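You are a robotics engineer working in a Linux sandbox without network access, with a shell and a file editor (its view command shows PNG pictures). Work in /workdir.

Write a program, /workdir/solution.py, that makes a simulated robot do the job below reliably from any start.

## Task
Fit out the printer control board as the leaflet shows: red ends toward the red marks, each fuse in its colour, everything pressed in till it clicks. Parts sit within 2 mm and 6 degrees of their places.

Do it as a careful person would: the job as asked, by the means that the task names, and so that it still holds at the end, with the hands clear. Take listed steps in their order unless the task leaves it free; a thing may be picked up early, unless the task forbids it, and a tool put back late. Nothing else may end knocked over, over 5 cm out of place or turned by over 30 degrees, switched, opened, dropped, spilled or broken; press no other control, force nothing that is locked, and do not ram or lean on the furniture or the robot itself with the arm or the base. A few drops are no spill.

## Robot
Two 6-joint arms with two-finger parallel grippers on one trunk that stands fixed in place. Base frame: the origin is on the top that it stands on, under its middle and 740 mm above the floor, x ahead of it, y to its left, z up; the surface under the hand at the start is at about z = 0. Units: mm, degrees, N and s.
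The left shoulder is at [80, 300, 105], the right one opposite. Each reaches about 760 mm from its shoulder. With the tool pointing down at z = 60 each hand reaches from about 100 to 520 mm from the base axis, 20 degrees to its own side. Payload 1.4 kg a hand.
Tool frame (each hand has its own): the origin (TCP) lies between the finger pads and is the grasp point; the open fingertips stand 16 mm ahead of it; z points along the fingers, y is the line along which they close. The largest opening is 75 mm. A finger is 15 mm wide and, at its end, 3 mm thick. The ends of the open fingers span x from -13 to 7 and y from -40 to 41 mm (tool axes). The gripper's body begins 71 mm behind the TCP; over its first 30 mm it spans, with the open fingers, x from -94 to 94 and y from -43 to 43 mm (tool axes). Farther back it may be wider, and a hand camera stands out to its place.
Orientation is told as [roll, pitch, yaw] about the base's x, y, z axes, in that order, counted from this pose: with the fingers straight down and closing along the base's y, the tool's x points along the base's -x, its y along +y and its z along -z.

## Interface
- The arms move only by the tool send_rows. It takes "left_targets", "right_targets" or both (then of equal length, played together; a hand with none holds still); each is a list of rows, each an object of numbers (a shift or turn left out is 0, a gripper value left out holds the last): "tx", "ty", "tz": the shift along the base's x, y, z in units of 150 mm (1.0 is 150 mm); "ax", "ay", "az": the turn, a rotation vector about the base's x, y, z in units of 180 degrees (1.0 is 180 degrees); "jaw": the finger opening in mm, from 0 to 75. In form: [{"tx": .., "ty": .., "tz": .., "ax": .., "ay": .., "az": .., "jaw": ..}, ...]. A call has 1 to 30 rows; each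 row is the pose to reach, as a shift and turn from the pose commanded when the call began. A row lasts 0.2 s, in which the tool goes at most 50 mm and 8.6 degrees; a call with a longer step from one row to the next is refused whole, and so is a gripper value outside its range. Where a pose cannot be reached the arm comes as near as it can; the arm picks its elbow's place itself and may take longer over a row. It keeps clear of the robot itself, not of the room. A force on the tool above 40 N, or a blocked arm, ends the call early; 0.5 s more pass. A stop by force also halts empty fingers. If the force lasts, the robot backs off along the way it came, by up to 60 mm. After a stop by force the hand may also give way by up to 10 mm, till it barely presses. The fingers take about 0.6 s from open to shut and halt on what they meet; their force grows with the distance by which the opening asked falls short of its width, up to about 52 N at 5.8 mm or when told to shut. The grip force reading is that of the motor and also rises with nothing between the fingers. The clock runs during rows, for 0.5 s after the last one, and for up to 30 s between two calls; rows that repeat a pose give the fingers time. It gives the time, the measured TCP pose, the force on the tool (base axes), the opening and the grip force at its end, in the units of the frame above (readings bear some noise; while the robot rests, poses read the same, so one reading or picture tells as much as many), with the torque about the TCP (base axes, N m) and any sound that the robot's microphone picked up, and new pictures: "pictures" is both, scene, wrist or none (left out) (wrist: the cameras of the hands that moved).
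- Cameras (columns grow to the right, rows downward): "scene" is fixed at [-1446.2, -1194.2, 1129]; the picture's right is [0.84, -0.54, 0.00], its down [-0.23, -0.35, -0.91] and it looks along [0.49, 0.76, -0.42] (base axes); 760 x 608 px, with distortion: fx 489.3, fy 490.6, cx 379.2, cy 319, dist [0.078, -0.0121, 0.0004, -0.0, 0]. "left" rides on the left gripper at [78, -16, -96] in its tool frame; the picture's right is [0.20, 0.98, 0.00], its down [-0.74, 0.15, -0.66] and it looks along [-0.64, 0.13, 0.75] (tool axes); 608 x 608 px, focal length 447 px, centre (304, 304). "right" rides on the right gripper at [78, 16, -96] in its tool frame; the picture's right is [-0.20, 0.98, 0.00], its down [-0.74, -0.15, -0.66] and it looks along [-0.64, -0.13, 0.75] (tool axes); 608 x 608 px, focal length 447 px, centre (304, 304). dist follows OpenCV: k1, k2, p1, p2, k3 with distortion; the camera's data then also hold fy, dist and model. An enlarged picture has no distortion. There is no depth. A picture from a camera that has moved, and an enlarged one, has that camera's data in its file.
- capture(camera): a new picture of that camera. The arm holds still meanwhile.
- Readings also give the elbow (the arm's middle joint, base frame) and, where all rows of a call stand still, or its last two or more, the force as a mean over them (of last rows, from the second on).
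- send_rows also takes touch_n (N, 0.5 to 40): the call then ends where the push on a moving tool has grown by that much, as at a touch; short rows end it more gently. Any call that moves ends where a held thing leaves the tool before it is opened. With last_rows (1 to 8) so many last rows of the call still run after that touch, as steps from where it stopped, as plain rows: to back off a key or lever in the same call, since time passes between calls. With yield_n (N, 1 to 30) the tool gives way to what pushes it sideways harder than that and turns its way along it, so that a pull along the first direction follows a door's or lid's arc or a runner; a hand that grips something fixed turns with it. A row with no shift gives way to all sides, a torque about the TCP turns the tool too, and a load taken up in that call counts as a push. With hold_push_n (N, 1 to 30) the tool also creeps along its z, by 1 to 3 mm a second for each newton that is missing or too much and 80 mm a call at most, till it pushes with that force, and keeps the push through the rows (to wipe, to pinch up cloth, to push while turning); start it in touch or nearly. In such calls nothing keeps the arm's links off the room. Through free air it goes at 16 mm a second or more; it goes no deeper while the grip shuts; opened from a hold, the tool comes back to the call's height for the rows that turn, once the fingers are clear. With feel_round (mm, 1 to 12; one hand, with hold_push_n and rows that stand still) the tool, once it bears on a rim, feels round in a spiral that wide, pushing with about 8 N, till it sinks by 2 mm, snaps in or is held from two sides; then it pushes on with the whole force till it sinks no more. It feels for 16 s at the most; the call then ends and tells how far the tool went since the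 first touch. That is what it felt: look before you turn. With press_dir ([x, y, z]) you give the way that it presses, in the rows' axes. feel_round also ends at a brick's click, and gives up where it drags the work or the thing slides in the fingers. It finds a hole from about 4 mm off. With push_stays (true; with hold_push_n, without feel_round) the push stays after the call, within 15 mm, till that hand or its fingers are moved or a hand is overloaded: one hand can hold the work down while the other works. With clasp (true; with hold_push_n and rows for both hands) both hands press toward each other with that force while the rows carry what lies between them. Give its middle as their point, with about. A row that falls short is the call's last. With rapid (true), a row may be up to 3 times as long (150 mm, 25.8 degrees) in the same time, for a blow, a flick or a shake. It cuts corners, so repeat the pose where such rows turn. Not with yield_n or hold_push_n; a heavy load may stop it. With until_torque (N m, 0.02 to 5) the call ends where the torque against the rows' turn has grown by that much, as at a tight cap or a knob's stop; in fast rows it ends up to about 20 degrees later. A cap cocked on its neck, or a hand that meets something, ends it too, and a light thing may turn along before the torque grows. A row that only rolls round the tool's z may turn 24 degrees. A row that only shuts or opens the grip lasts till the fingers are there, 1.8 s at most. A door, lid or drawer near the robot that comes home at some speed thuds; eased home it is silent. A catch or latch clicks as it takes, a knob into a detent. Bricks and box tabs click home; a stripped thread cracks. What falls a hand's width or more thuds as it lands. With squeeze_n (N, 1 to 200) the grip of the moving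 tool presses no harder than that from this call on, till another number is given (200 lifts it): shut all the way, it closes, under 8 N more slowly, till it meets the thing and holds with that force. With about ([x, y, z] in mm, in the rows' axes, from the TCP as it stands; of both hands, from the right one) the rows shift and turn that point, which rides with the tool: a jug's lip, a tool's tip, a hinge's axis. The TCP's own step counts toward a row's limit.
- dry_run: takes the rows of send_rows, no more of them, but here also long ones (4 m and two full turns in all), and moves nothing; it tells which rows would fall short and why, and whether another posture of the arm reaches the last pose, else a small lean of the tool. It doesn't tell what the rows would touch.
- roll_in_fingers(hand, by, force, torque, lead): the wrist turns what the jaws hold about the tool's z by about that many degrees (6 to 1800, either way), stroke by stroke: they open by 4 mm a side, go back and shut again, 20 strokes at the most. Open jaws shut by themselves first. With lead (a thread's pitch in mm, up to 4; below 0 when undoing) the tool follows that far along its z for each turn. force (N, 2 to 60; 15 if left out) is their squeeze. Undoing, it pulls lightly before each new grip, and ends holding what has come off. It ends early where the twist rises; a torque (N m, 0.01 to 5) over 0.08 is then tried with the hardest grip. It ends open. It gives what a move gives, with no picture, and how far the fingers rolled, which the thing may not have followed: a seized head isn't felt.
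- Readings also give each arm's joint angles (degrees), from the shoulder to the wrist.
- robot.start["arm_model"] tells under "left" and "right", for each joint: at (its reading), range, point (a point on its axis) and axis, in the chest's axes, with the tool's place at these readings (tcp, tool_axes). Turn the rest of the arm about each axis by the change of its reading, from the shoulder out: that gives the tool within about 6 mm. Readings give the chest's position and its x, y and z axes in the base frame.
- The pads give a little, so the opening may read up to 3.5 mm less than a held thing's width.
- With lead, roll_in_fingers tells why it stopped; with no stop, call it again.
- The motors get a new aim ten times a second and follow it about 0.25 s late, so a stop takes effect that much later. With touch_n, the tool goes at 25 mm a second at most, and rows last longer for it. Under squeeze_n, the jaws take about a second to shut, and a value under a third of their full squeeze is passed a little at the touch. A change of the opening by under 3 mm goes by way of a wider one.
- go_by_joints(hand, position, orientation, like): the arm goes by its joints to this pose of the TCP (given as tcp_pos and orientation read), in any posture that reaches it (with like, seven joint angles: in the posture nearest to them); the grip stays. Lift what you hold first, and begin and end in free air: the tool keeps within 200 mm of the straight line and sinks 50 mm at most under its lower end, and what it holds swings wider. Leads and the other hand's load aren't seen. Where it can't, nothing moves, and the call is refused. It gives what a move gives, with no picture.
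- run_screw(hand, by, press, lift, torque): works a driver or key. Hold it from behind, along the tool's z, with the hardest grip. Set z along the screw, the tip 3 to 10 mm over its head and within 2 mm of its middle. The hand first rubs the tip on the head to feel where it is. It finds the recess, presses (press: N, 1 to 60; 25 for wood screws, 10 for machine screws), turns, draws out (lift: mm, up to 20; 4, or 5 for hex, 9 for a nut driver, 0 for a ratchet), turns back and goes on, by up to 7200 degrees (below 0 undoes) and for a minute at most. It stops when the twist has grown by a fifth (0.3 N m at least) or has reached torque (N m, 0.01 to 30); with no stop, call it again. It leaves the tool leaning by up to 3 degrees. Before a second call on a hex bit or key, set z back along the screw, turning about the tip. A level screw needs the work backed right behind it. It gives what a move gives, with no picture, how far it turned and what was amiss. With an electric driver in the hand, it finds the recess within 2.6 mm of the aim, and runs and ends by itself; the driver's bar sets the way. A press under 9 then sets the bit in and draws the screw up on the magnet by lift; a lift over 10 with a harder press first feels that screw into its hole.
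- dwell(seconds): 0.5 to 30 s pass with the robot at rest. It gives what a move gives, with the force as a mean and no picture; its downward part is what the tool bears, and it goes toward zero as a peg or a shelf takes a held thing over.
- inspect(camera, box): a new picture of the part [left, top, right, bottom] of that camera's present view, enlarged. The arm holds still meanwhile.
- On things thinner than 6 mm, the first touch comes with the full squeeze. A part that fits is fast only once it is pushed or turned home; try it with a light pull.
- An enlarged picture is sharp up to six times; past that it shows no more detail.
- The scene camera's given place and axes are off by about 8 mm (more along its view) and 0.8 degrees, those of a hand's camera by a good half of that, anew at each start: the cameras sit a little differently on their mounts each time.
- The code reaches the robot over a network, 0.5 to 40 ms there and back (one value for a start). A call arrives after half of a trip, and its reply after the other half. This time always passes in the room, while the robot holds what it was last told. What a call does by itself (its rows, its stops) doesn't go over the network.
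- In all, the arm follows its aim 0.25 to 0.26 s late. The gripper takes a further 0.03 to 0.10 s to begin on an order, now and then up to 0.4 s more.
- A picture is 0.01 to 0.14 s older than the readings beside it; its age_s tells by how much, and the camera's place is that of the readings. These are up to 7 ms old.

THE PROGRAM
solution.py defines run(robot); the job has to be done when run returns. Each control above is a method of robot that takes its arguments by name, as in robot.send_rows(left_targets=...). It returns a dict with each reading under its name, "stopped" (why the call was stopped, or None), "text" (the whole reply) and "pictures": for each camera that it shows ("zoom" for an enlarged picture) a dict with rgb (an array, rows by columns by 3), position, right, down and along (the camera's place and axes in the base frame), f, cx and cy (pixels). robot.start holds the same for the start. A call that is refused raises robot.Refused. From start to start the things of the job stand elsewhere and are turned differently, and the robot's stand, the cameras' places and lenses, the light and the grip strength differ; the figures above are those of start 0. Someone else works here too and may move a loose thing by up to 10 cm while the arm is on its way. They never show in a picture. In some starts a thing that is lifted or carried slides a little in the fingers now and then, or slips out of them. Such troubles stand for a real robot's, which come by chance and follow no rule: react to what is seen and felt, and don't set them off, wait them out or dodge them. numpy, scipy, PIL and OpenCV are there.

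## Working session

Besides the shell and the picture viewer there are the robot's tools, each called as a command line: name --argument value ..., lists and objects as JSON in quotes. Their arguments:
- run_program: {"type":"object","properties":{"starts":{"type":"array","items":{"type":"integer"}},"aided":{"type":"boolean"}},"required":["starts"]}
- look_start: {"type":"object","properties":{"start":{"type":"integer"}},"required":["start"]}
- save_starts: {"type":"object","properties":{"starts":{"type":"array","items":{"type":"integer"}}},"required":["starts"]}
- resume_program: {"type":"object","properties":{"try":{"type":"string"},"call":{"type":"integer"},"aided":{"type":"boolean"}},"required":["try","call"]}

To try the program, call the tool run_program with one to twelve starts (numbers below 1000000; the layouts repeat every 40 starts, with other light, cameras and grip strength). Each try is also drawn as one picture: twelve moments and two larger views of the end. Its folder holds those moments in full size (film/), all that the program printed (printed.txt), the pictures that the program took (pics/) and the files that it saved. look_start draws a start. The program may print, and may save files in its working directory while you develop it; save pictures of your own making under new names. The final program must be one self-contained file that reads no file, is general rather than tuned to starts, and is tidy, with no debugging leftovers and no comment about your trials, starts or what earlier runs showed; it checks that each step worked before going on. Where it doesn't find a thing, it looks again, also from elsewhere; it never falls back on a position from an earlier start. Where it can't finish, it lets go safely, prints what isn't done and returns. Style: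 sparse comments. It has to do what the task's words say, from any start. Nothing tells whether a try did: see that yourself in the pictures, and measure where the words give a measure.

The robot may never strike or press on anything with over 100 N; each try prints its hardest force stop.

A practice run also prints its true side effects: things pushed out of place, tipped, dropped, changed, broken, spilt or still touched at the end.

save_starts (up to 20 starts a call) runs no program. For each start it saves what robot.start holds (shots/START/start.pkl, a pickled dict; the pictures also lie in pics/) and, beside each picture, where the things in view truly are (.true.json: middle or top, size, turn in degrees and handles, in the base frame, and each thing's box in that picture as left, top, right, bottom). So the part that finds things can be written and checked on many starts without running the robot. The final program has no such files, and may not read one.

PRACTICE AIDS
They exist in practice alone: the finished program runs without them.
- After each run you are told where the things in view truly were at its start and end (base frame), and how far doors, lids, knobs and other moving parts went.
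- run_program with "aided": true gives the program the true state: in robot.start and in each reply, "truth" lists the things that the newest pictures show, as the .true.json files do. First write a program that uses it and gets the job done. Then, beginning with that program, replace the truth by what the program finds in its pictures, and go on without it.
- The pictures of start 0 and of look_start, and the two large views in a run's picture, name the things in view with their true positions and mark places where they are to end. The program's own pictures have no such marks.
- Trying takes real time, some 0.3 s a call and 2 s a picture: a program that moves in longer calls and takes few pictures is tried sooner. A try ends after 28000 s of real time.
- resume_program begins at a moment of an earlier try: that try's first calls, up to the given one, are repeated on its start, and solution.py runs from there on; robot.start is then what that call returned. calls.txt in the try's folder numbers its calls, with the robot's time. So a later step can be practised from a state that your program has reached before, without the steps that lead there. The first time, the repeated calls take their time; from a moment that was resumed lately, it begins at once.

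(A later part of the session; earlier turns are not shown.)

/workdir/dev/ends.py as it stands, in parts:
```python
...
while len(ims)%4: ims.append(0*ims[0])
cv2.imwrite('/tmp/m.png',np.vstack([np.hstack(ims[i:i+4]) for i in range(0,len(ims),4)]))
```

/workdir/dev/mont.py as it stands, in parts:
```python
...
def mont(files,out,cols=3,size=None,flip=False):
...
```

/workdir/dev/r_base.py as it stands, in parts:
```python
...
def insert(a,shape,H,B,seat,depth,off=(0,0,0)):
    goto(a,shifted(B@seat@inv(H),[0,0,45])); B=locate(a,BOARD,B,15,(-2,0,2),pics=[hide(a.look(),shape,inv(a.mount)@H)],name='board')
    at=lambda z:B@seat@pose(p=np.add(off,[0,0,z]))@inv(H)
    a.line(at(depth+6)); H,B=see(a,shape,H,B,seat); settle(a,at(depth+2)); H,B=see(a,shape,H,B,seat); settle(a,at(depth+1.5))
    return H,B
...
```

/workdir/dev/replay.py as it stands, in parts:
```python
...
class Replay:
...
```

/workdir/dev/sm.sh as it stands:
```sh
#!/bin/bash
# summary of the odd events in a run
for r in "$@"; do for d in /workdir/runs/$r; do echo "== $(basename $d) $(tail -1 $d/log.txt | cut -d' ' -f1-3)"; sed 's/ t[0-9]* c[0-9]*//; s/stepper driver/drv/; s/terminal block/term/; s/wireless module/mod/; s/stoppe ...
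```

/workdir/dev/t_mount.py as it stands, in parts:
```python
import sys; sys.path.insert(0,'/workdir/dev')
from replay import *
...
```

run_program --starts '[321,325,328,330,331,336,338,339,340,342,345,347]'

```text
start 321: the program ran to its end; ended at 772 s after 583 calls; force stops 0; side effects: none; picture: runs/047_start321/film.png
truly, at the start (base frame, mm): control board middle [380.0, 180.0, 25.0], turned -16.0 degrees; stepper driver middle [487.0, 425.0, 11.0], turned -137.0 degrees; red fuse middle [340.0, -238.0, 8.0], turned 83.0 degrees; terminal block middle [346.0, -329.0, 12.0], turned 175.0 degrees; terminal block middle [333.0, 30.0, 12.0], turned -127.0 degrees; fan bridge middle [418.0, -247.0, 25.0], turned -91.0 degrees; fuse tray middle [350.0, -140.0, 7.0], turned -90.0 degrees; driver tray middle [348.0, 455.0, 7.0], turned -90.0 degrees; control board leaflet middle [618.0, 160.0, 133.0], turned -90.0 degrees; label feeder middle [319.0, -560.0, 38.0], turned -90.0 degrees; shipping label middle [286.0, -560.0, 75.0], turned -90.0 degrees; cable clip packet middle [148.0, -525.0, 13.0], turned -86.0 degrees; printed house middle [148.0, -620.0, 20.0], turned -96.0 degrees; printed pulley middle [48.0, -530.0, 13.0], turned -90.0 degrees
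truly, at the end (base frame, mm): control board middle [380.0, 181.0, 25.0], turned -16.0 degrees; stepper driver middle [355.0, 212.0, 53.0], turned -16.0 degrees; stepper driver middle [450.0, 184.0, 53.0], turned -16.0 degrees; blue fuse middle [328.0, 168.0, 51.0], turned 164.0 degrees; terminal block middle [364.0, 155.0, 52.0], turned 163.0 degrees; terminal block middle [402.0, 144.0, 52.0], turned 163.0 degrees; wireless module middle [444.0, 135.0, 48.0], turned -16.0 degrees; fan bridge middle [387.0, 202.0, 62.0], turned 164.0 degrees; shipping label middle [286.0, -560.0, 75.0], turned -90.0 degrees; cable clip packet middle [148.0, -525.0, 13.0], turned -86.0 degrees; label feeder middle [319.0, -560.0, 38.0], turned -90.0 degrees; driver tray middle [348.0, 455.0, 7.0], turned -90.0 degrees; printed pulley middle [48.0, -530.0, 13.0], turned -90.0 degrees; printed house middle [148.0, -620.0, 20.0], turned -96.0 degrees; printed cube middle [48.0, -620.0, 18.0], turned -82.0 degrees; fuse tray middle [350.0, -140.0, 7.0], turned -90.0 degrees
truly, parts that move: white carton left top flap turns from 90 (shut) to 0 (open) degrees: 0 at the start, 0 to 0 on the way, 0 at the end; white carton left wall turns from 90 (shut) to 0 (open) degrees: 2 at the start, 2 to 2 on the way, 2 at the end; white carton front top flap turns from 90 (shut) to 0 (open) degrees: 0 at the start, 0 to 0 on the way, 0 at the end
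All parts are fitted.

start 325: the program ran to its end; ended at 614 s after 457 calls; force stops 0; side effects: none; picture: runs/047_start325/film.png
truly, at the start (base frame, mm): control board middle [259.0, 42.0, 25.0], turned -31.0 degrees; stepper driver middle [354.0, 338.0, 17.0], turned -117.0 degrees; wireless module middle [435.0, -164.0, 13.0], turned 148.0 degrees; fan bridge middle [378.0, -361.0, 25.0], turned 80.0 degrees; driver tray middle [348.0, 355.0, 7.0], turned -90.0 degrees; fuse tray middle [348.0, -235.0, 7.0], turned -90.0 degrees; control board leaflet middle [630.0, 162.0, 133.0], turned -90.0 degrees; label feeder middle [319.0, -660.0, 38.0], turned -90.0 degrees; shipping label middle [286.0, -660.0, 75.0], turned -90.0 degrees; cable clip packet middle [148.0, -625.0, 13.0], turned -86.0 degrees
truly, at the end (base frame, mm): control board middle [259.0, 40.0, 25.0], turned -30.0 degrees; stepper driver middle [213.0, 92.0, 53.0], turned -30.0 degrees; stepper driver middle [270.0, 59.0, 53.0], turned -29.0 degrees; stepper driver middle [241.0, 76.0, 53.0], turned -30.0 degrees; stepper driver middle [299.0, 43.0, 53.0], turned -29.0 degrees; stepper driver middle [327.0, 27.0, 53.0], turned -30.0 degrees; blue fuse middle [206.0, 40.0, 51.0], turned -31.0 degrees; terminal block middle [271.0, -1.0, 52.0], turned 150.0 degrees; terminal block middle [237.0, 18.0, 52.0], turned 151.0 degrees; wireless module middle [311.0, -19.0, 48.0], turned -29.0 degrees; fan bridge middle [270.0, 59.0, 62.0], turned 150.0 degrees; driver tray middle [348.0, 355.0, 7.0], turned -90.0 degrees; shipping label middle [286.0, -660.0, 75.0], turned -90.0 degrees; cable clip packet middle [148.0, -625.0, 13.0], turned -86.0 degrees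; fuse tray middle [348.0, -235.0, 7.0], turned -90.0 degrees; label feeder middle [319.0, -660.0, 38.0], turned -90.0 degrees
truly, parts that move: white carton left wall turns from 90 (shut) to 0 (open) degrees: 2 at the start, 2 to 2 on the way, 2 at the end; white carton left bottom flap turns from 90 (shut) to 0 (open) degrees: 0 at the start, 0 to 0 on the way, 0 at the end
All parts are fitted.

start 328: the program ran to its end; ended at 989 s after 744 calls; force stops 0; side effects: none; picture: runs/047_start328/film.png
truly, at the start (base frame, mm): control board middle [311.0, -57.0, 25.0], turned -89.0 degrees; stepper driver middle [434.0, 351.0, 17.0], turned -164.0 degrees; wireless module middle [533.0, -339.0, 7.0], turned 62.0 degrees; fan bridge middle [344.0, -373.0, 28.0], turned -106.0 degrees; driver tray middle [341.0, 262.0, 7.0], turned -92.0 degrees; fuse tray middle [296.0, -359.0, 7.0], turned -106.0 degrees; control board leaflet middle [623.0, -76.0, 133.0], turned -91.0 degrees; cloth tray middle [388.0, 675.0, 13.0], turned -90.0 degrees
truly, at the end (base frame, mm): control board middle [311.0, -57.0, 25.0], turned -89.0 degrees; stepper driver middle [334.0, -123.0, 53.0], turned -89.0 degrees; stepper driver middle [333.0, -24.0, 53.0], turned -90.0 degrees; stepper driver middle [332.0, 9.0, 53.0], turned -89.0 degrees; stepper driver middle [333.0, -90.0, 53.0], turned -90.0 degrees; stepper driver middle [333.0, -57.0, 53.0], turned -90.0 degrees; red fuse middle [284.0, 21.0, 51.0], turned 90.0 degrees; blue fuse middle [284.0, -11.0, 51.0], turned 91.0 degrees; terminal block middle [281.0, -49.0, 52.0], turned 90.0 degrees; terminal block middle [281.0, -88.0, 52.0], turned -89.0 degrees; wireless module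 middle [286.0, -131.0, 48.0], turned -89.0 degrees; fan bridge middle [333.0, -57.0, 62.0], turned -90.0 degrees; fuse tray middle [296.0, -359.0, 7.0], turned -106.0 degrees; driver tray middle [341.0, 262.0, 7.0], turned -92.0 degrees; green wiping cloth middle [106.0, 682.0, 23.0], its own corners [[67.0, 787.0, 2.0], [71.0, 699.0, 1.0], [171.0, 603.0, 1.0], [78.0, 728.0, 24.0]], 18% lying open; cloth tray middle [388.0, 675.0, 13.0], turned -90.0 degrees
truly, parts that move: white carton left wall turns from 90 (shut) to 0 (open) degrees: 2 at the start, 2 to 2 on the way, 2 at the end
All parts are fitted.

start 330: the program ran to its end; ended at 724 s after 528 calls; force stops 0; side effects: none; picture: runs/047_start330/film.png
truly, at the start (base frame, mm): control board middle [332.0, 147.0, 25.0], turned -100.0 degrees; red fuse middle [441.0, 231.0, 2.0], turned 35.0 degrees; terminal block middle [330.0, -83.0, 18.0], turned 72.0 degrees; wireless module middle [201.0, -160.0, 7.0], turned 50.0 degrees; fan bridge middle [432.0, -165.0, 28.0], turned -98.0 degrees; driver tray middle [338.0, 439.0, 7.0], turned -83.0 degrees; fuse tray middle [358.0, -138.0, 7.0], turned -93.0 degrees; control board leaflet middle [620.0, 161.0, 133.0], turned -90.0 degrees; label feeder middle [319.0, -560.0, 38.0], turned -90.0 degrees; shipping label middle [286.0, -560.0, 75.0], turned -90.0 degrees; cable clip packet middle [148.0, -525.0, 13.0], turned -86.0 degrees; printed house middle [148.0, -620.0, 20.0], turned -96.0 degrees; printed pulley middle [48.0, -530.0, 13.0], turned -90.0 degrees
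truly, at the end (base frame, mm): control board middle [332.0, 147.0, 25.0], turned -100.0 degrees; stepper driver middle [348.0, 111.0, 53.0], turned -100.0 degrees; stepper driver middle [342.0, 78.0, 53.0], turned -100.0 degrees; stepper driver middle [359.0, 176.0, 53.0], turned -100.0 degrees; red fuse middle [320.0, 229.0, 51.0], turned -100.0 degrees; blue fuse middle [313.0, 198.0, 51.0], turned 80.0 degrees; terminal block middle [297.0, 122.0, 52.0], turned 79.0 degrees; terminal block middle [304.0, 161.0, 52.0], turned -101.0 degrees; wireless module middle [293.0, 79.0, 48.0], turned -100.0 degrees; fan bridge middle [353.0, 143.0, 62.0], turned 80.0 degrees; shipping label middle [286.0, -560.0, 75.0], turned -90.0 degrees; driver tray middle [338.0, 439.0, 7.0], turned -83.0 degrees; cable clip packet middle [148.0, -525.0, 13.0], turned -86.0 degrees; label feeder middle [319.0, -560.0, 38.0], turned -90.0 degrees; printed pulley middle [48.0, -530.0, 13.0], turned -90.0 degrees; printed house middle [148.0, -620.0, 20.0], turned -96.0 degrees
truly, parts that move: white carton left top flap turns from 90 (shut) to 0 (open) degrees: 0 at the start, 0 to 0 on the way, 0 at the end; white carton left wall turns from 90 (shut) to 0 (open) degrees: 2 at the start, 2 to 2 on the way, 2 at the end; white carton left bottom flap turns from 90 (shut) to 0 (open) degrees: 0 at the start, 0 to 0 on the way, 0 at the end; white carton front top flap turns from 90 (shut) to 0 (open) degrees: 0 at the start, 0 to 0 on the way, 0 at the end; white carton front bottom flap turns from 90 (shut) to 0 (open) degrees: 0 at the start, 0 to 0 on the way, 0 at the end
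All parts are fitted.

start 331: the program ran to its end; ended at 663 s after 492 calls; force stops 0; side effects: none; picture: runs/047_start331/film.png
truly, at the start (base frame, mm): control board middle [214.0, 51.0, 25.0], turned -92.0 degrees; stepper driver middle [556.0, 411.0, 11.0], turned 61.0 degrees; stepper driver middle [543.0, 350.0, 11.0], turned -133.0 degrees; terminal block middle [488.0, -70.0, 12.0], turned 51.0 degrees; terminal block middle [330.0, -133.0, 18.0], turned -105.0 degrees; fan bridge middle [447.0, -298.0, 25.0], turned -23.0 degrees; fuse tray middle [348.0, -235.0, 7.0], turned -90.0 degrees; driver tray middle [329.0, 340.0, 7.0], turned -86.0 degrees; control board leaflet middle [626.0, 98.0, 133.0], turned -88.0 degrees; label feeder middle [319.0, -660.0, 38.0], turned -90.0 degrees; shipping label middle [286.0, -660.0, 75.0], turned -90.0 degrees; cable clip packet middle [148.0, -625.0, 13.0], turned -86.0 degrees
truly, at the end (base frame, mm): control board middle [149.0, 80.0, 25.0], turned -93.0 degrees; stepper driver middle [167.0, 12.0, 53.0], turned -94.0 degrees; stepper driver middle [169.0, 45.0, 53.0], turned -94.0 degrees; stepper driver middle [173.0, 111.0, 53.0], turned -93.0 degrees; stepper driver middle [171.0, 78.0, 53.0], turned -94.0 degrees; terminal block middle [117.0, 50.0, 52.0], turned -94.0 degrees; wireless module middle [119.0, 7.0, 49.0], turned -93.0 degrees; fan bridge middle [171.0, 78.0, 62.0], turned 87.0 degrees; driver tray middle [329.0, 340.0, 7.0], turned -86.0 degrees; shipping label middle [286.0, -660.0, 75.0], turned -90.0 degrees; fuse tray middle [348.0, -235.0, 7.0], turned -90.0 degrees; cable clip packet middle [148.0, -625.0, 13.0], turned -86.0 degrees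; label feeder middle [319.0, -660.0, 38.0], turned -90.0 degrees; printed pulley middle [48.0, -630.0, 13.0], turned -90.0 degrees; printed house middle [148.0, -720.0, 20.0], turned -96.0 degrees; printed cube middle [48.0, -720.0, 18.0], turned -82.0 degrees
All parts are fitted.

start 336: the program ran to its end; ended at 817 s after 595 calls; force stops 0; side effects: none; picture: runs/047_start336/film.png
truly, at the start (base frame, mm): control board middle [356.0, 168.0, 25.0], turned -88.0 degrees; stepper driver middle [480.0, 283.0, 11.0], turned -43.0 degrees; terminal block middle [531.0, -175.0, 12.0], turned -43.0 degrees; terminal block middle [484.0, -104.0, 12.0], turned 44.0 degrees; fan bridge middle [363.0, -273.0, 25.0], turned 82.0 degrees; fuse tray middle [342.0, -119.0, 7.0], turned -89.0 degrees; driver tray middle [336.0, 485.0, 7.0], turned -90.0 degrees; control board leaflet middle [632.0, 199.0, 133.0], turned -90.0 degrees; label feeder middle [319.0, -560.0, 38.0], turned -90.0 degrees; shipping label middle [286.0, -560.0, 75.0], turned -90.0 degrees; cable clip packet middle [148.0, -525.0, 13.0], turned -86.0 degrees; printed house middle [148.0, -620.0, 20.0], turned -96.0 degrees; printed pulley middle [48.0, -530.0, 13.0], turned -90.0 degrees
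truly, at the end (base frame, mm): control board middle [356.0, 168.0, 25.0], turned -88.0 degrees; stepper driver middle [380.0, 136.0, 53.0], turned -88.0 degrees; stepper driver middle [381.0, 103.0, 53.0], turned -88.0 degrees; blue fuse middle [329.0, 213.0, 51.0], turned 92.0 degrees; terminal block middle [326.0, 175.0, 52.0], turned -89.0 degrees; terminal block middle [328.0, 136.0, 52.0], turned 92.0 degrees; wireless module middle [333.0, 93.0, 48.0], turned -88.0 degrees; fan bridge middle [378.0, 169.0, 62.0], turned 92.0 degrees; shipping label middle [286.0, -560.0, 75.0], turned -90.0 degrees; cable clip packet middle [148.0, -525.0, 13.0], turned -86.0 degrees; label feeder middle [319.0, -560.0, 38.0], turned -90.0 degrees; driver tray middle [336.0, 485.0, 7.0], turned -90.0 degrees; printed pulley middle [48.0, -530.0, 13.0], turned -90.0 degrees; printed house middle [148.0, -620.0, 20.0], turned -96.0 degrees; printed cube middle [48.0, -620.0, 18.0], turned -82.0 degrees; fuse tray middle [342.0, -119.0, 7.0], turned -89.0 degrees
truly, parts that move: white carton left top flap turns from 90 (shut) to 0 (open) degrees: 0 at the start, 0 to 0 on the way, 0 at the end; white carton left wall turns from 90 (shut) to 0 (open) degrees: 2 at the start, 2 to 2 on the way, 2 at the end
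All parts are fitted.

start 338: the program ran to its end; ended at 873 s after 607 calls; force stops 0; side effects: none; picture: runs/047_start338/film.png
truly, at the start (base frame, mm): control board middle [321.0, 29.0, 25.0], turned -92.0 degrees; stepper driver middle [435.0, 295.0, 17.0], turned -121.0 degrees; terminal block middle [373.0, -195.0, 18.0], turned -124.0 degrees; terminal block middle [267.0, -472.0, 12.0], turned 167.0 degrees; fan bridge middle [482.0, -315.0, 25.0], turned 150.0 degrees; driver tray middle [348.0, 305.0, 7.0], turned -90.0 degrees; fuse tray middle [348.0, -285.0, 7.0], turned -90.0 degrees; control board leaflet middle [619.0, 0.0, 133.0], turned -90.0 degrees; label feeder middle [319.0, -710.0, 38.0], turned -90.0 degrees; shipping label middle [286.0, -710.0, 75.0], turned -90.0 degrees; cloth tray middle [388.0, 725.0, 13.0], turned -90.0 degrees
truly, at the end (base frame, mm): control board middle [321.0, 30.0, 25.0], turned -92.0 degrees; stepper driver middle [343.0, 29.0, 53.0], turned -92.0 degrees; stepper driver middle [341.0, -37.0, 53.0], turned -91.0 degrees; stepper driver middle [342.0, -4.0, 53.0], turned -92.0 degrees; red fuse middle [296.0, 108.0, 51.0], turned 89.0 degrees; terminal block middle [291.0, 38.0, 52.0], turned -92.0 degrees; terminal block middle [290.0, -1.0, 52.0], turned -92.0 degrees; wireless module middle [293.0, -44.0, 48.0], turned -92.0 degrees; fan bridge middle [343.0, 29.0, 62.0], turned -92.0 degrees; fuse tray middle [348.0, -285.0, 7.0], turned -90.0 degrees; driver tray middle [348.0, 305.0, 7.0], turned -90.0 degrees; shipping label middle [286.0, -710.0, 75.0], turned -90.0 degrees; cable clip packet middle [148.0, -675.0, 13.0], turned -86.0 degrees; label feeder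 middle [319.0, -710.0, 38.0], turned -90.0 degrees; printed pulley middle [48.0, -680.0, 13.0], turned -90.0 degrees; green wiping cloth middle [106.0, 732.0, 23.0], its own corners [[67.0, 837.0, 2.0], [71.0, 749.0, 1.0], [171.0, 653.0, 1.0], [78.0, 778.0, 24.0]], 18% lying open
truly, parts that move: white carton left wall turns from 90 (shut) to 0 (open) degrees: 2 at the start, 2 to 2 on the way, 2 at the end; white carton left bottom flap turns from 90 (shut) to 0 (open) degrees: 0 at the start, 0 to 0 on the way, 0 at the end; white carton left top flap turns from 90 (shut) to 0 (open) degrees: 0 at the start, 0 to 0 on the way, 0 at the end; white carton front bottom flap turns from 90 (shut) to 0 (open) degrees: 0 at the start, 0 to 0 on the way, 0 at the end
All parts are fitted.

start 339: the program ran to its end; ended at 796 s after 557 calls; force stops 0; side effects: none; picture: runs/047_start339/film.png
truly, at the start (base frame, mm): control board middle [245.0, 33.0, 25.0], turned 98.0 degrees; stepper driver middle [429.0, 342.0, 17.0], turned 82.0 degrees; terminal block middle [201.0, -124.0, 12.0], turned -155.0 degrees; wireless module middle [232.0, -425.0, 13.0], turned -17.0 degrees; fan bridge middle [412.0, -346.0, 25.0], turned 129.0 degrees; driver tray middle [348.0, 305.0, 7.0], turned -90.0 degrees; fuse tray middle [329.0, -320.0, 7.0], turned -92.0 degrees; control board leaflet middle [614.0, 67.0, 133.0], turned -88.0 degrees; label feeder middle [319.0, -710.0, 38.0], turned -90.0 degrees; shipping label middle [286.0, -710.0, 75.0], turned -90.0 degrees; cloth tray middle [388.0, 725.0, 13.0], turned -90.0 degrees
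truly, at the end (base frame, mm): control board middle [198.0, 6.0, 25.0], turned 99.0 degrees; stepper driver middle [181.0, -30.0, 53.0], turned 99.0 degrees; stepper driver middle [176.0, 2.0, 53.0], turned 99.0 degrees; stepper driver middle [171.0, 35.0, 53.0], turned 99.0 degrees; stepper driver middle [166.0, 68.0, 53.0], turned 98.0 degrees; stepper driver middle [186.0, -63.0, 53.0], turned 99.0 degrees; red fuse middle [237.0, -67.0, 51.0], turned -81.0 degrees; blue fuse middle [232.0, -36.0, 51.0], turned -81.0 degrees; terminal block middle [223.0, 41.0, 52.0], turned -81.0 degrees; terminal block middle [229.0, 2.0, 52.0], turned -81.0 degrees; wireless module middle [212.0, 83.0, 48.0], turned 99.0 degrees; fan bridge middle [176.0, 2.0, 62.0], turned -81.0 degrees; fuse tray middle [329.0, -320.0, 7.0], turned -92.0 degrees; driver tray middle [348.0, 305.0, 7.0], turned -90.0 degrees; shipping label middle [286.0, -710.0, 75.0], turned -90.0 degrees; cable clip packet middle [148.0, -675.0, 13.0], turned -86.0 degrees
truly, parts that move: white carton left wall turns from 90 (shut) to 0 (open) degrees: 2 at the start, 2 to 2 on the way, 2 at the end; white carton left bottom flap turns from 90 (shut) to 0 (open) degrees: 0 at the start, 0 to 0 on the way, 0 at the end; white carton left top flap turns from 90 (shut) to 0 (open) degrees: 0 at the start, 0 to 0 on the way, 0 at the end
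All parts are fitted.

start 340: the program ran to its end; ended at 721 s after 524 calls; force stops 0; side effects: none; picture: runs/047_start340/film.png
truly, at the start (base frame, mm): control board middle [300.0, 100.0, 25.0], turned 169.0 degrees; stepper driver middle [307.0, 219.0, 17.0], turned 89.0 degrees; stepper driver middle [352.0, -65.0, 11.0], turned 67.0 degrees; stepper driver middle [482.0, 250.0, 11.0], turned -129.0 degrees; red fuse middle [393.0, -67.0, 2.0], turned -36.0 degrees; blue fuse middle [477.0, -1.0, 2.0], turned -67.0 degrees; terminal block middle [332.0, -212.0, 18.0], turned 20.0 degrees; terminal block middle [442.0, 27.0, 12.0], turned 87.0 degrees; wireless module middle [209.0, -156.0, 7.0], turned -162.0 degrees; fan bridge middle [296.0, -417.0, 25.0], turned -113.0 degrees; fuse tray middle [364.0, -253.0, 7.0], turned -87.0 degrees; driver tray middle [337.0, 346.0, 7.0], turned -89.0 degrees; control board leaflet middle [628.0, 70.0, 133.0], turned -90.0 degrees; label feeder middle [319.0, -660.0, 38.0], turned -90.0 degrees; shipping label middle [286.0, -660.0, 75.0], turned -90.0 degrees; cable clip packet middle [148.0, -625.0, 13.0], turned -86.0 degrees
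truly, at the end (base frame, mm): control board middle [300.0, 99.0, 25.0], turned 168.0 degrees; stepper driver middle [296.0, 78.0, 53.0], turned 168.0 degrees; stepper driver middle [263.0, 84.0, 53.0], turned 168.0 degrees; stepper driver middle [231.0, 91.0, 53.0], turned 168.0 degrees; red fuse middle [382.0, 110.0, 51.0], turned 168.0 degrees; blue fuse middle [350.0, 116.0, 51.0], turned 168.0 degrees; terminal block middle [276.0, 135.0, 52.0], turned 168.0 degrees; terminal block middle [314.0, 127.0, 52.0], turned 168.0 degrees; wireless module middle [233.0, 139.0, 48.0], turned 168.0 degrees; fan bridge middle [296.0, 78.0, 62.0], turned 168.0 degrees; driver tray middle [337.0, 346.0, 7.0], turned -89.0 degrees; shipping label middle [286.0, -660.0, 75.0], turned -90.0 degrees; fuse tray middle [364.0, -253.0, 7.0], turned -87.0 degrees; cable clip packet middle [148.0, -625.0, 13.0], turned -86.0 degrees; label feeder middle [319.0, -660.0, 38.0], turned -90.0 degrees
All parts are fitted.

start 342: the program ran to its end; ended at 1075 s after 771 calls; force stops 0; side effects: none; picture: runs/047_start342/film.png
truly, at the start (base frame, mm): control board middle [336.0, 171.0, 25.0], turned -70.0 degrees; stepper driver middle [474.0, 208.0, 11.0], turned 143.0 degrees; terminal block middle [424.0, -313.0, 12.0], turned -141.0 degrees; wireless module middle [503.0, -170.0, 7.0], turned -52.0 degrees; fan bridge middle [398.0, -135.0, 28.0], turned -90.0 degrees; driver tray middle [375.0, 459.0, 7.0], turned -93.0 degrees; fuse tray middle [348.0, -135.0, 7.0], turned -90.0 degrees; control board leaflet middle [623.0, 206.0, 133.0], turned -91.0 degrees; label feeder middle [319.0, -560.0, 38.0], turned -90.0 degrees; shipping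 label middle [286.0, -560.0, 75.0], turned -90.0 degrees; cable clip packet middle [148.0, -525.0, 13.0], turned -86.0 degrees; printed house middle [148.0, -620.0, 20.0], turned -96.0 degrees; printed pulley middle [48.0, -530.0, 13.0], turned -90.0 degrees
truly, at the end (base frame, mm): control board middle [337.0, 172.0, 25.0], turned -71.0 degrees; wireless module middle [503.0, -170.0, 7.0], turned -52.0 degrees; fan bridge middle [343.0, -135.0, 28.0], turned -91.0 degrees; shipping label middle [286.0, -560.0, 75.0], turned -90.0 degrees; cable clip packet middle [148.0, -525.0, 13.0], turned -86.0 degrees; label feeder middle [319.0, -560.0, 38.0], turned -90.0 degrees; driver tray middle [375.0, 459.0, 7.0], turned -93.0 degrees; printed pulley middle [48.0, -530.0, 13.0], turned -90.0 degrees; printed house middle [148.0, -620.0, 20.0], turned -96.0 degrees; printed cube middle [48.0, -620.0, 18.0], turned -82.0 degrees; fuse tray middle [349.0, -135.0, 7.0], turned -90.0 degrees; white carton left top flap middle [224.0, -765.0, 9.0], turned to 0.0 degrees (shut 90.0, open 0.0); white carton left wall middle [133.0, -765.0, 9.0], turned to 2.0 degrees (shut 90.0, open 0.0); white carton front top flap middle [228.0, -782.0, 2.0], turned to 0.0 degrees (shut 90.0, open 0.0); white carton middle [133.0, -782.0, 2.0], turned -90.0 degrees
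truly, parts that move: white carton left top flap turns from 90 (shut) to 0 (open) degrees: 0 at the start, 0 to 0 on the way, 0 at the end; white carton left wall turns from 90 (shut) to 0 (open) degrees: 2 at the start, 2 to 2 on the way, 2 at the end; white carton front top flap turns from 90 (shut) to 0 (open) degrees: 0 at the start, 0 to 0 on the way, 0 at the end; white carton left bottom flap turns from 90 (shut) to 0 (open) degrees: 0 at the start, 0 to 0 on the way, 0 at the end; white carton front bottom flap turns from 90 (shut) to 0 (open) degrees: 0 at the start, 0 to 0 on the way, 0 at the end
Not fitted: terminal block, wireless module, fan bridge

start 345: the program ran to its end; ended at 677 s after 475 calls; force stops 0; side effects: none; picture: runs/047_start345/film.png
truly, at the start (base frame, mm): control board middle [214.0, -45.0, 25.0], turned -177.0 degrees; stepper driver middle [517.0, 333.0, 11.0], turned -18.0 degrees; stepper driver middle [216.0, 92.0, 11.0], turned 23.0 degrees; stepper driver middle [310.0, 401.0, 17.0], turned -40.0 degrees; terminal block middle [216.0, -344.0, 18.0], turned -115.0 degrees; terminal block middle [441.0, -56.0, 12.0], turned -126.0 degrees; wireless module middle [151.0, -180.0, 7.0], turned 148.0 degrees; fan bridge middle [381.0, -313.0, 25.0], turned -172.0 degrees; fuse tray middle [298.0, -285.0, 7.0], turned -90.0 degrees; driver tray middle [289.0, 293.0, 7.0], turned -94.0 degrees; control board leaflet middle [578.0, 86.0, 133.0], turned -91.0 degrees; label feeder middle [269.0, -710.0, 38.0], turned -90.0 degrees; shipping label middle [236.0, -710.0, 75.0], turned -90.0 degrees
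truly, at the end (base frame, mm): control board middle [214.0, -46.0, 25.0], turned -178.0 degrees; stepper driver middle [215.0, -68.0, 53.0], turned -178.0 degrees; stepper driver middle [248.0, -66.0, 53.0], turned -178.0 degrees; stepper driver middle [182.0, -69.0, 53.0], turned -178.0 degrees; stepper driver middle [149.0, -71.0, 53.0], turned -178.0 degrees; red fuse middle [291.0, -15.0, 51.0], turned 2.0 degrees; blue fuse middle [259.0, -16.0, 51.0], turned -178.0 degrees; terminal block middle [182.0, -17.0, 52.0], turned -177.0 degrees; terminal block middle [221.0, -15.0, 52.0], turned -177.0 degrees; wireless module middle [139.0, -23.0, 48.0], turned -178.0 degrees; fan bridge middle [215.0, -68.0, 62.0], turned -177.0 degrees; driver tray middle [289.0, 293.0, 7.0], turned -94.0 degrees; fuse tray middle [298.0, -285.0, 7.0], turned -90.0 degrees; shipping label middle [236.0, -710.0, 75.0], turned -90.0 degrees; label feeder middle [269.0, -710.0, 38.0], turned -90.0 degrees; cable clip packet middle [98.0, -675.0, 13.0], turned -86.0 degrees
truly, parts that move: white carton left wall turns from 90 (shut) to 0 (open) degrees: 2 at the start, 2 to 2 on the way, 2 at the end; white carton left top flap turns from 90 (shut) to 0 (open) degrees: 0 at the start, 0 to 0 on the way, 0 at the end
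All parts are fitted.

start 347: the program ran to its end; ended at 999 s after 709 calls; force stops 0; side effects: none; picture: runs/047_start347/film.png
truly, at the start (base frame, mm): control board middle [344.0, 78.0, 25.0], turned 29.0 degrees; stepper driver middle [355.0, 264.0, 17.0], turned 1.0 degrees; stepper driver middle [493.0, 279.0, 11.0], turned 81.0 degrees; stepper driver middle [438.0, 310.0, 17.0], turned 73.0 degrees; red fuse middle [200.0, -336.0, 2.0], turned 58.0 degrees; blue fuse middle [509.0, -207.0, 2.0], turned 55.0 degrees; terminal block middle [318.0, -403.0, 12.0], turned 24.0 degrees; terminal block middle [254.0, -267.0, 18.0], turned 161.0 degrees; wireless module middle [257.0, -313.0, 13.0], turned -59.0 degrees; fan bridge middle [350.0, -233.0, 28.0], turned 89.0 degrees; driver tray middle [348.0, 355.0, 7.0], turned -90.0 degrees; fuse tray middle [348.0, -235.0, 7.0], turned -90.0 degrees; control board leaflet middle [628.0, 83.0, 133.0], turned -92.0 degrees; label feeder middle [319.0, -660.0, 38.0], turned -90.0 degrees; shipping label middle [286.0, -660.0, 75.0], turned -90.0 degrees; cable clip packet middle [148.0, -625.0, 13.0], turned -86.0 degrees
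truly, at the end (base frame, mm): control board middle [344.0, 77.0, 25.0], turned 30.0 degrees; stepper driver middle [391.0, 129.0, 53.0], turned 30.0 degrees; stepper driver middle [362.0, 113.0, 53.0], turned 30.0 degrees; stepper driver middle [333.0, 97.0, 53.0], turned 30.0 degrees; terminal block middle [386.0, 67.0, 52.0], turned -151.0 degrees; wireless module middle [421.0, 91.0, 49.0], turned 30.0 degrees; fan bridge middle [333.0, 97.0, 62.0], turned 30.0 degrees; driver tray middle [348.0, 355.0, 7.0], turned -90.0 degrees; shipping label middle [286.0, -660.0, 75.0], turned -90.0 degrees; cable clip packet middle [148.0, -625.0, 13.0], turned -86.0 degrees; fuse tray middle [348.0, -235.0, 7.0], turned -90.0 degrees; label feeder middle [319.0, -660.0, 38.0], turned -90.0 degrees; printed pulley middle [48.0, -630.0, 13.0], turned -90.0 degrees; printed house middle [148.0, -720.0, 20.0], turned -96.0 degrees; printed cube middle [48.0, -720.0, 18.0], turned -82.0 degrees
All parts are fitted.
```

```bash
cd /workdir; N=60 W=150 dev/sm.sh '047_start342'; cat dev/lg.sh; wc -l runs/047_start342/log.txt
```

```text
== 047_start342 768 t1070 c111
356 SETBACK the term is no longer as it was 
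#!/bin/bash
# lg.sh run from to [exclude]
awk -v a=$2 -v b=$3 '$1>=a && $1<=b' /workdir/runs/$1/log.txt | sed 's/stopped in row.*//; s/ t[0-9]* c[0-9]*//; s/stepper driver/drv/; s/terminal block/term/; s/wireless module/mod/' | grep -Ev "${4:-zzz}" | cut -c1-${5:-130}
288 runs/047_start342/log.txt
```

View /workdir/runs/047_start342/film.png

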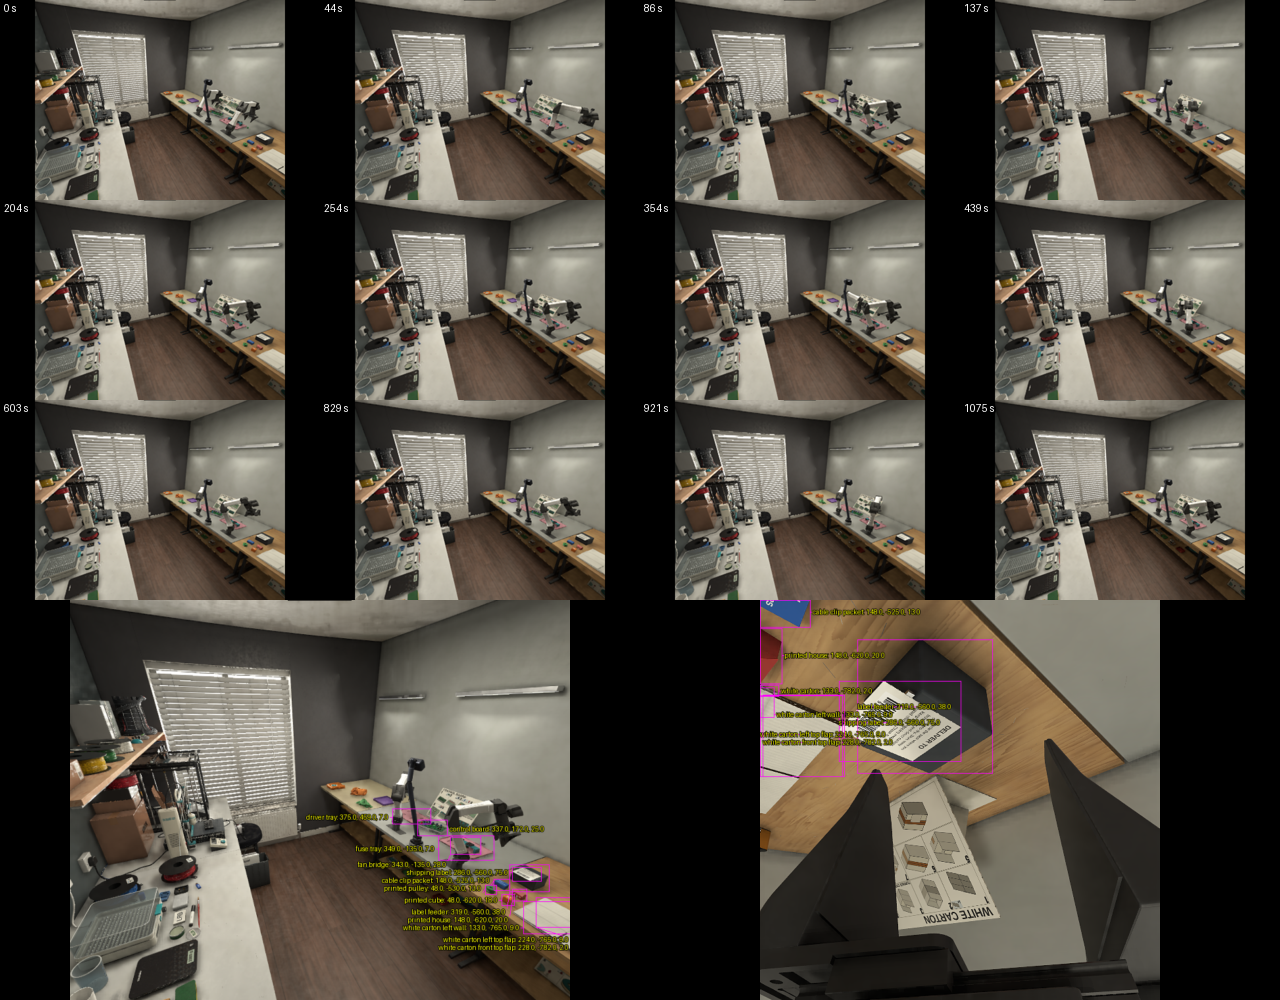

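```bash
cd /workdir; dev/lg.sh 047_start342 0 110 'view|tray ' 170 | head -60; echo ...; dev/lg.sh 047_start342 345 800 'board |tray ' 170 | head -90
```

```text
46 rough board [342.9 160.1] -72.11 leaflet [530. 189.]
74 calibrated [338.3 170.9] -69.89 [1.5 0.4 0.9 1.3 0.7 3. 0.8 2. 1.1] [ 0.4 -0.2 0.1 -0.5 2. 3.2 -0. 0. 0.1] [ 0.6 0.7 -0.1 0.1 2.7 -1.2 -0.1 0.1 -0.2]
74 leaflet [526. 210.] -2.00 trays ([377. 461.6] [ 349. -140.])
74 candidates (([478. 143.] {1, 2}) ([478. 208.] {1, 2}) ([213. 212.] {1, 2}) ([300. -39.] {1}) ([ 400. -144.] {4}) ([328. 560.] {1, 2}) ([437. 662.] {1, 2}) ([ 508. -167
76 recognise [ 399.2 -139.3 30. ] (fan bridge 0.95)
76 identified [ 398.4 -137.9 29.3] (fan bridge [-0. 0. 1.] 90.76 0.95)
79 recognise [437.7 657.5 12. ] (drv 0.93)
79 identified [436.8 657.6 11.1] (drv [ 0. -0. 1.] 148.12 0.93)
81 recognise [328.5 557.9 12. ] (drv 0.91)
81 identified [325.3 557.9 17.2] (drv [ 0. -0. 1.] 139.94 0.91)
83 recognise [208.8 212.8 12. ] (drv 0.86)
83 identified [210.6 213.9 11. ] (drv [ 0. -0. 1.] 171.25 0.86)
85 recognise [478. 206.4 12. ] (drv 0.82)
85 identified [477.7 208.4 11.1] (drv [-0. -0. 1.] 143.30 0.82)
87 recognise [478.8 142.5 12. ] (drv 0.91)
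87 identified [478.5 144.3 11.1] (drv [-0. 0. 1.] -150.68 0.91)
90 recognise [298.1 -42.2 12. ] (red fuse 0.80)
90 identified [299.5 -38.3 15.5] (red fuse [-0. 0. 1.] -91.75 0.80)
92 identified [298.1 -95.2 12. ] None
94 recognise [ 343.1 -171.3 12. ] (term 0.84)
94 identified [ 344.9 -164.4 17.8] (term [0. 0. 1.] -64.58 0.84)
98 recognise [ 509.1 -165.4 12. ] (mod 0.84)
98 identified [ 502.1 -173.3 7.6] (mod [-0. -0. 1.] -51.68 0.84)
101 recognise [ 209.5 -164.1 12. ] (blue fuse 0.85)
101 identified [ 212.9 -170.7 3. ] (blue fuse [-1. 0.1 0.1] 157.88 0.85)
104 recognise [ 423.7 -317.1 12. ] (term 0.93)
104 identified [ 423.2 -315.8 11.7] (term [-0. -0. 1.] 40.21 0.93)
104 PICK drv [325.3 557.9 17.2] left 37 18.40 0.70 [-0. 0. -1.]
107 follow drv [-0.3 -1.3 0.3 -0. 0.1 -0.1] 0.95 0.74 0.95
109 follow drv [ 0. 1.3 0.2 0.1 -0.2 -0.2] 0.96 0.70 0.96
...
347 aim [-0.1 0.2 0.4 0. -0. -0.1]
348 ! (heard: snap) 
348 pushed click [0.6 0.4 3.1] [-3.1 0.3 -5.9]
349 home [0.7 0.4 0.1] [ 1.4 0.3 12.1]
351 let go 10.40 [-0.7 1.2 1.2]
354 confirm [-0.2 -0.2 -0.1 -0. -0.4 0. ] 0.73
354 PICK term [ 344.9 -164.4 17.8] left 9 13.10 0.26 [ 0.2 -0.4 -0.9]
356 follow term [-0. -0. 0. 0. -0. 0.] 0.00 -0.84 0.00
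356 SETBACK the term is no longer as it was (None None)
363 candidates (([ 345. -164.] {3}))
365 identified [ 344.9 -164.4 16. ] None
365 PICK term [ 423.2 -315.8 11.7] right 27 20.30 0.56 [ 0.3 -0.3 -0.9]
367 follow term [-1.7 -4.2 -3.3 0. 0.4 -0.5] 0.94 0.70 0.94
369 follow term [ 0.2 0.7 -1.1 0.2 0.1 -0. ] 0.97 0.69 0.97
372 follow term [ 1.1 0.8 -0.4 0.1 0.1 0. ] 0.95 0.65 0.95
372 down [ 0.5 -0.7 0.9] None
373 grasp term 19.50 20.30 [ 0.5 -0.6 1.6 -0. -0. 0.1]
376 hold term 19.50 [ 0.3 -0. 0.3 -0.1 -0.1 0. ] 0.96
376 STEP seat right 0.56 [ 31. -30. 40.1]
378 hold term 19.50 [-0.2 -0. 0.4 -0. 0. -0. ] 0.92
382 hold term 19.50 [ 0. -0. -0.1 0.2 0. 0.1] 0.83
386 aim [-2. 0.6 -2.1 -0.3 -0.3 0.1]
387 ! (heard: snap) 
387 pushed click [-0.3 0.3 0.7] [2.5 5.3 2.1]
388 home [ 0. -0.6 -1.4] [-0.4 3.3 13.3]
390 let go 25.30 [-0.9 -0.9 2.3]
393 confirm [-0. -0.1 0. -0.3 0.2 0. ] 0.75
438 leaflet [526. 207.] -2.00 trays ([376.5 461.8] [ 350.4 -141. ])
438 candidates (([ 345. -138.] {4}) ([ 509. -167.] {1}) ([300. -46.] {1}) ([298. -95.] {1}) ([ 144. -602.] {1}))
440 recognise [ 342.5 -137.1 30. ] (fan bridge 0.97)
440 identified [ 343.1 -136.3 29. ] (fan bridge [-0. 0. 1.] 89.83 0.97)
442 identified [300.5 -45.6 12. ] None
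444 identified [298.5 -94.7 12. ] None
447 recognise [ 509.8 -164.3 12. ] (mod 0.77)
447 identified [ 502.6 -171.9 7.6] (mod [-0. -0. 1.] -51.66 0.77)
449 identified [ 143.9 -601.6 12. ] None
494 leaflet [526. 210.] -2.00 trays ([376.9 461.9] [ 350.4 -141. ])
494 candidates (([ 346. -138.] {4}) ([ 509. -167.] {1}) ([302. -45.] {1}) ([298. -94.] {1}))
496 recognise [ 342.7 -137.4 30. ] (fan bridge 0.96)
496 identified [ 343.2 -136.6 28.9] (fan bridge [-0. 0. 1.] 89.75 0.96)
498 identified [302.1 -44.9 12. ] None
500 identified [297.5 -94.4 12. ] None
502 recognise [ 511. -162.6 12. ] (mod 0.84)
502 identified [ 503.4 -171.3 7.6] (mod [-0. -0. 1.] -51.95 0.84)
547 leaflet [523. 204.] 0.00 trays ([377.3 461.8] [ 350.3 -141. ])
547 candidates (([ 345. -138.] {4}) ([ 508. -166.] {1}) ([300. -94.] {1}) ([ 146. -601.] {1}))
549 recognise [ 342.3 -136.8 30. ] (fan bridge 0.97)
549 identified [ 342.9 -135.9 29. ] (fan bridge [-0. 0. 1.] 89.94 0.97)
551 identified [299.8 -94.1 12. ] None
554 recognise [ 508.6 -164.1 12. ] (mod 0.82)
554 identified [ 501.3 -171.8 7.7] (mod [-0. -0. 1.] -51.60 0.82)
556 identified [ 146.1 -600.9 12. ] None
601 leaflet [523. 213.] -3.00 trays ([377.1 461.2] [ 350.4 -141. ])
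601 candidates (([ 346. -139.] {4}) ([ 509. -167.] {1}) ([302. -47.] {1}) ([298. -95.] {1}))
603 recognise [ 342.2 -137.4 30. ] (fan bridge 0.96)
603 identified [ 342.7 -136.6 29. ] (fan bridge [-0. 0. 1.] 89.81 0.96)
605 identified [302.1 -46.6 12. ] None
607 identified [298.1 -95. 12. ] None
610 recognise [ 510.1 -165.4 12. ] (mod 0.76)
610 identified [ 502.9 -173.1 7.6] (mod [-0. -0. 1.] -51.70 0.76)
655 leaflet [526. 207.] -2.00 trays ([377.5 461.7] [ 349.4 -141. ])
655 candidates (([ 345. -140.] {4}) ([ 508. -167.] {1}) ([299. -96.] {1}))
657 recognise [ 342.3 -137.8 30. ] (fan bridge 0.97)
657 identified [ 342.8 -136.8 29. ] (fan bridge [-0. 0. 1.] 89.90 0.97)
659 identified [298.5 -95.6 12. ] None
661 recognise [ 509.3 -165.3 12. ] (mod 0.78)
661 identified [ 502.1 -172.9 7.6] (mod [-0. -0. 1.] -51.69 0.78)
706 leaflet [526. 213.] -2.00 trays ([377. 461.2] [ 350.3 -141. ])
706 candidates (([ 346. -138.] {4}) ([ 508. -166.] {1}) ([298. -45.] {1}) ([297. -94.] {1}))
708 recognise [ 342.5 -137.5 30. ] (fan bridge 0.97)
708 identified [ 342.8 -136.5 29.1] (fan bridge [-0. 0. 1.] 89.95 0.97)
710 identified [298.2 -45.1 12. ] None
712 identified [297.2 -94.4 12. ] None
714 recognise [ 510.3 -165.1 12. ] (mod 0.77)
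714 identified [ 502.9 -172.7 7.8] (mod [ 0. -0. 1.] -51.96 0.77)
759 leaflet [526. 207.] -2.00 trays ([378. 461.5] [ 350.4 -141. ])
759 candidates (([ 345. -138.] {4}) ([ 508. -167.] {1}) ([298. -45.] {1}) ([298. -95.] {1}))
761 recognise [ 342.2 -137.4 30. ] (fan bridge 0.97)
761 identified [ 342.9 -136.5 29. ] (fan bridge [ 0. -0. 1.] -90.08 0.97)
763 identified [298.2 -44.8 12. ] None
765 identified [298.2 -94.7 12. ] None
768 recognise [ 509. -164.5 12. ] (mod 0.83)
768 identified [ 501.9 -172.2 7.6] (mod [-0. -0. 1.] -51.57 0.83)
```

```bash
cd /workdir; ls runs/047_start342 | head; ls runs/047_start342/pics | sed -n 1,5p; ls runs/047_start342/pics | wc -l; cat dev/mont.py; cat dev/replay.py; cat dev/dbg.py
```

```text
calls.txt
film
film.png
log.txt
o0090_tray.jpg
o0098_tray.jpg
o0101_tray.jpg
o0104_tray.jpg
o0107_follow.jpg
o0109_follow.jpg
000_left.json
000_left.png
000_right.json
000_right.png
000_scene.json
630
import sys, cv2, numpy as np
def mont(files,out,cols=3,size=None,flip=False):
    ims=[cv2.imread(f) if isinstance(f,str) else f for f in files]
    if size: ims=[cv2.resize(i,(size,int(size*i.shape[0]/i.shape[1])),interpolation=cv2.INTER_AREA) for i in ims]
    if flip: ims=[i[::-1,::-1].copy() for i in ims]
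    h=max(i.shape[0] for i in ims); w=max(i.shape[1] for i in ims)
    rows=(len(ims)+cols-1)//cols
    M=np.zeros((rows*h,cols*w,3),np.uint8)
    for k,i in enumerate(ims):
        r,c=divmod(k,cols); M[r*h:r*h+i.shape[0],c*w:c*w+i.shape[1]]=i
        if isinstance(files[k],str): cv2.putText(M,files[k].split('/')[-1][:-4],(c*w+3,r*h+14),0,0.45,(0,255,255),1)
    cv2.imwrite(out,M)
if __name__=='__main__':
    a=sys.argv[1:]
    mont(a[4:],a[0],int(a[1]),int(a[2]),a[3]=='1')
from lib import *
class Diverged(BaseException): pass
class Replay:
    replay=True
    def __init__(s,d,stop=10**9):
        s.d=d; s.R=[]; s.stop=stop
        with open(d+'/replies.pkl','rb') as f:
            try:
                while True: s.R.append(pickle.load(f))
            except EOFError: pass
        F=sorted(glob.glob(d+'/pics/*.png'),key=lambda f:int(f.split('/')[-1].split('_')[0]))[3:]
        s.files=dict(zip([i for i,(n,k,r) in enumerate(s.R) if i and r['pictures']],F))
        s.i=0; s.start=s.get(0)
    def get(s,i):
        r=copy.deepcopy(s.R[i][2])
        for c,p in r['pictures'].items():
            p['rgb']=cv2.imread(s.files[i] if i else f'{s.d}/pics/000_{c}.png')[...,::-1].copy()
        return r
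    def __getattr__(s,name):
        def call(**k):
            s.i+=1
            if s.i>=len(s.R) or s.i>s.stop or s.R[s.i][0]!=name: raise Diverged(s.i)
            return s.get(s.i)
        return call
class Moment:
    '''job(i): the job as it was just before call i+1; pic(i): the picture of call i'''
    def __init__(s,name):
        s.d=glob.glob('/workdir/runs/'+name)[0]; s.R=Replay(s.d); s.S={}
        with open(s.d+'/states.pkl','rb') as f:
            try:
                while True: i,st=pickle.load(f); s.S[i]=st
            except (EOFError,pickle.UnpicklingError): pass
        s.j=Job(s.R)
    def job(s,i):
        restore(s.j,s.S[i])
        for a in s.j.arms:
            k=i
            while a.name+'_tcp_pos' not in s.R.R[k][2]: k-=1
            a.read(s.R.R[k][2])
        return s.j
    def pic(s,i):
        j=s.job(i-1); n,k,r=s.R.R[i]; return Picture(list(s.R.get(i)['pictures'].values())[0],j.arms[k['camera']=='right'])
def overlay(pic,shape,T):
    im=pic.rgb[...,::-1].copy(); e=shape.edges(pic.back@T,pic); im[pic.hidden>0]//=2
    if len(e[0]):
        for p in pic.pixel(apply(T,e[0])): cv2.circle(im,tuple((p*16).astype(int).tolist()),16,(0,255,255),-1,cv2.LINE_AA,4)
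    return im
if __name__=='__main__':
    d=glob.glob('/workdir/runs/'+sys.argv[1]+'*')[0]; o='/tmp/rp'+sys.argv[1]; os.makedirs(o,exist_ok=True); os.chdir(o)
    try: run(Replay(d,int(sys.argv[2]) if sys.argv[2:] else 10**9))
    except Diverged as e: print('diverged',e)


import pickle, time, os
np.set_printoptions(precision=1, suppress=True, linewidth=250)
CALLS = [0, 0.0]
LOGF = []
def fmt(x):
    if isinstance(x, (float, np.floating)): return '%.2f' % x
    if isinstance(x, (list, tuple)): return '(' + ' '.join(map(fmt, x)) + ')'
    return ' '.join(str(x).split())[:400]
def log(*a, show=None):
    if not LOGF: LOGF.append(open('log.txt', 'w'))
    print(CALLS[0], 't%.0f' % CALLS[1], 'c%.0f' % time.process_time(), *map(fmt, a), file=LOGF[0], flush=True)
    if show:
        pic, shape, T = show
        im = pic.rgb[..., ::-1].copy(); e = shape.edges(pic.back @ T, pic)
        if len(e[0]):
            for p in pic.pixel(apply(T, e[0])):
                cv2.circle(im, tuple((p * 16).astype(int).tolist()), 16, (0, 255, 255), -1, cv2.LINE_AA, 4)
        cv2.imwrite('o%04d_%s.jpg' % (CALLS[0], a[0]), im)
JOB = []
def snapshot(job):
    w, n = job.world, job.kinds.index
    return dict(arms=[(a.seat, a.errors, a.balance, a.held and (n(a.held.kind), a.held.grip, a.held.T)) for a in job.arms], middles=[a.middles for a in job.arms], board=w.board, leaflet=w.leaflet, trays=w.trays,
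                things=[(t.point, t.colours, t.kind and n(t.kind), t.sight and tuple(t.sight), t.trays) for t in w.things], seated=[(n(k), T) for k, T in w.seated])
def restore(job, s):
    w = job.world
    for a, (seat, errors, balance, held) in zip(job.arms, s['arms']):
        a.seat, a.balance = seat, balance; a.adjust(errors); a.held = held and Held(job.kinds[held[0]], *held[1:])
    for a, m in zip(job.arms, s.get('middles', [[0.0], [0.0]])): a.middles = list(m)
    w.board, w.leaflet, w.trays, w.things = s['board'], s['leaflet'], s['trays'], []
    for p, c, k, sight, *more in s['things']:
        t = Thing(p, c); w.things.append(t); t.trays = more[0] if more else []
        if k is not None: t.seen(job.kinds[k], Sight(*sight))
    w.set_seated([(job.kinds[k], T) for k, T in s['seated']])
class Recorder:
    def __init__(s, robot):
        s.robot, s.start, s.Refused = robot, robot.start, getattr(robot, 'Refused', KeyboardInterrupt)
        s.f = None if type(robot).__name__ == 'Replay' else open('replies.pkl', 'wb')
        s.g = open('states.pkl', 'wb')
        s.keep('start', {}, robot.start)
    def keep(s, name, k, r):
        if s.f:
            r = dict(r); r['pictures'] = {c: {a: b for a, b in p.items() if a != 'rgb'} for c, p in (r.get('pictures') or {}).items()}
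            pickle.dump((name, k, r), s.f); s.f.flush()
    def __getattr__(s, name):
        def call(**k):
            if JOB: pickle.dump((CALLS[0], snapshot(JOB[0])), s.g); s.g.flush()
            r = getattr(s.robot, name)(**k); CALLS[0] += 1; CALLS[1] = r.get('clock', CALLS[1]); s.keep(name, k, r)
            h = [l for l in r.get('text', '').split('\n') if l.startswith('heard')] + re.findall(r'row \d+: .*degrees', r.get('text', ''))
            if h or (r.get('stopped') and 'as much as was asked' not in r['stopped']): log('  !', h, (r.get('stopped') or '')[:160])
            return r
        return call
def go_on(job):
    job.finish(); return True
def crashed(e):
    import traceback
    if not isinstance(e, Setback): traceback.print_exc(); print('SETBACK CRASH', traceback.format_exc(), file=LOGF[0], flush=True)
```

```bash
cd /workdir; cat > dev/shots.py <<'EOF'
import sys; sys.path.insert(0,'/workdir/dev')
from replay import *
from mont import mont
R=Replay(glob.glob('/workdir/runs/'+sys.argv[1])[0])
fs=[]
for a in sys.argv[2:]:
    i=int(a); i=min(R.files,key=lambda k:abs(k-i)); im=cv2.imread(R.files[i]); cv2.putText(im,str(i),(5,25),0,0.9,(0,255,255),2); fs.append(im)
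mont(fs,'/tmp/m.png',3,430)
EOF
python dev/shots.py 047_start342 76 94 356 360 362 365 440 496 549
```

```text
(no output)
```

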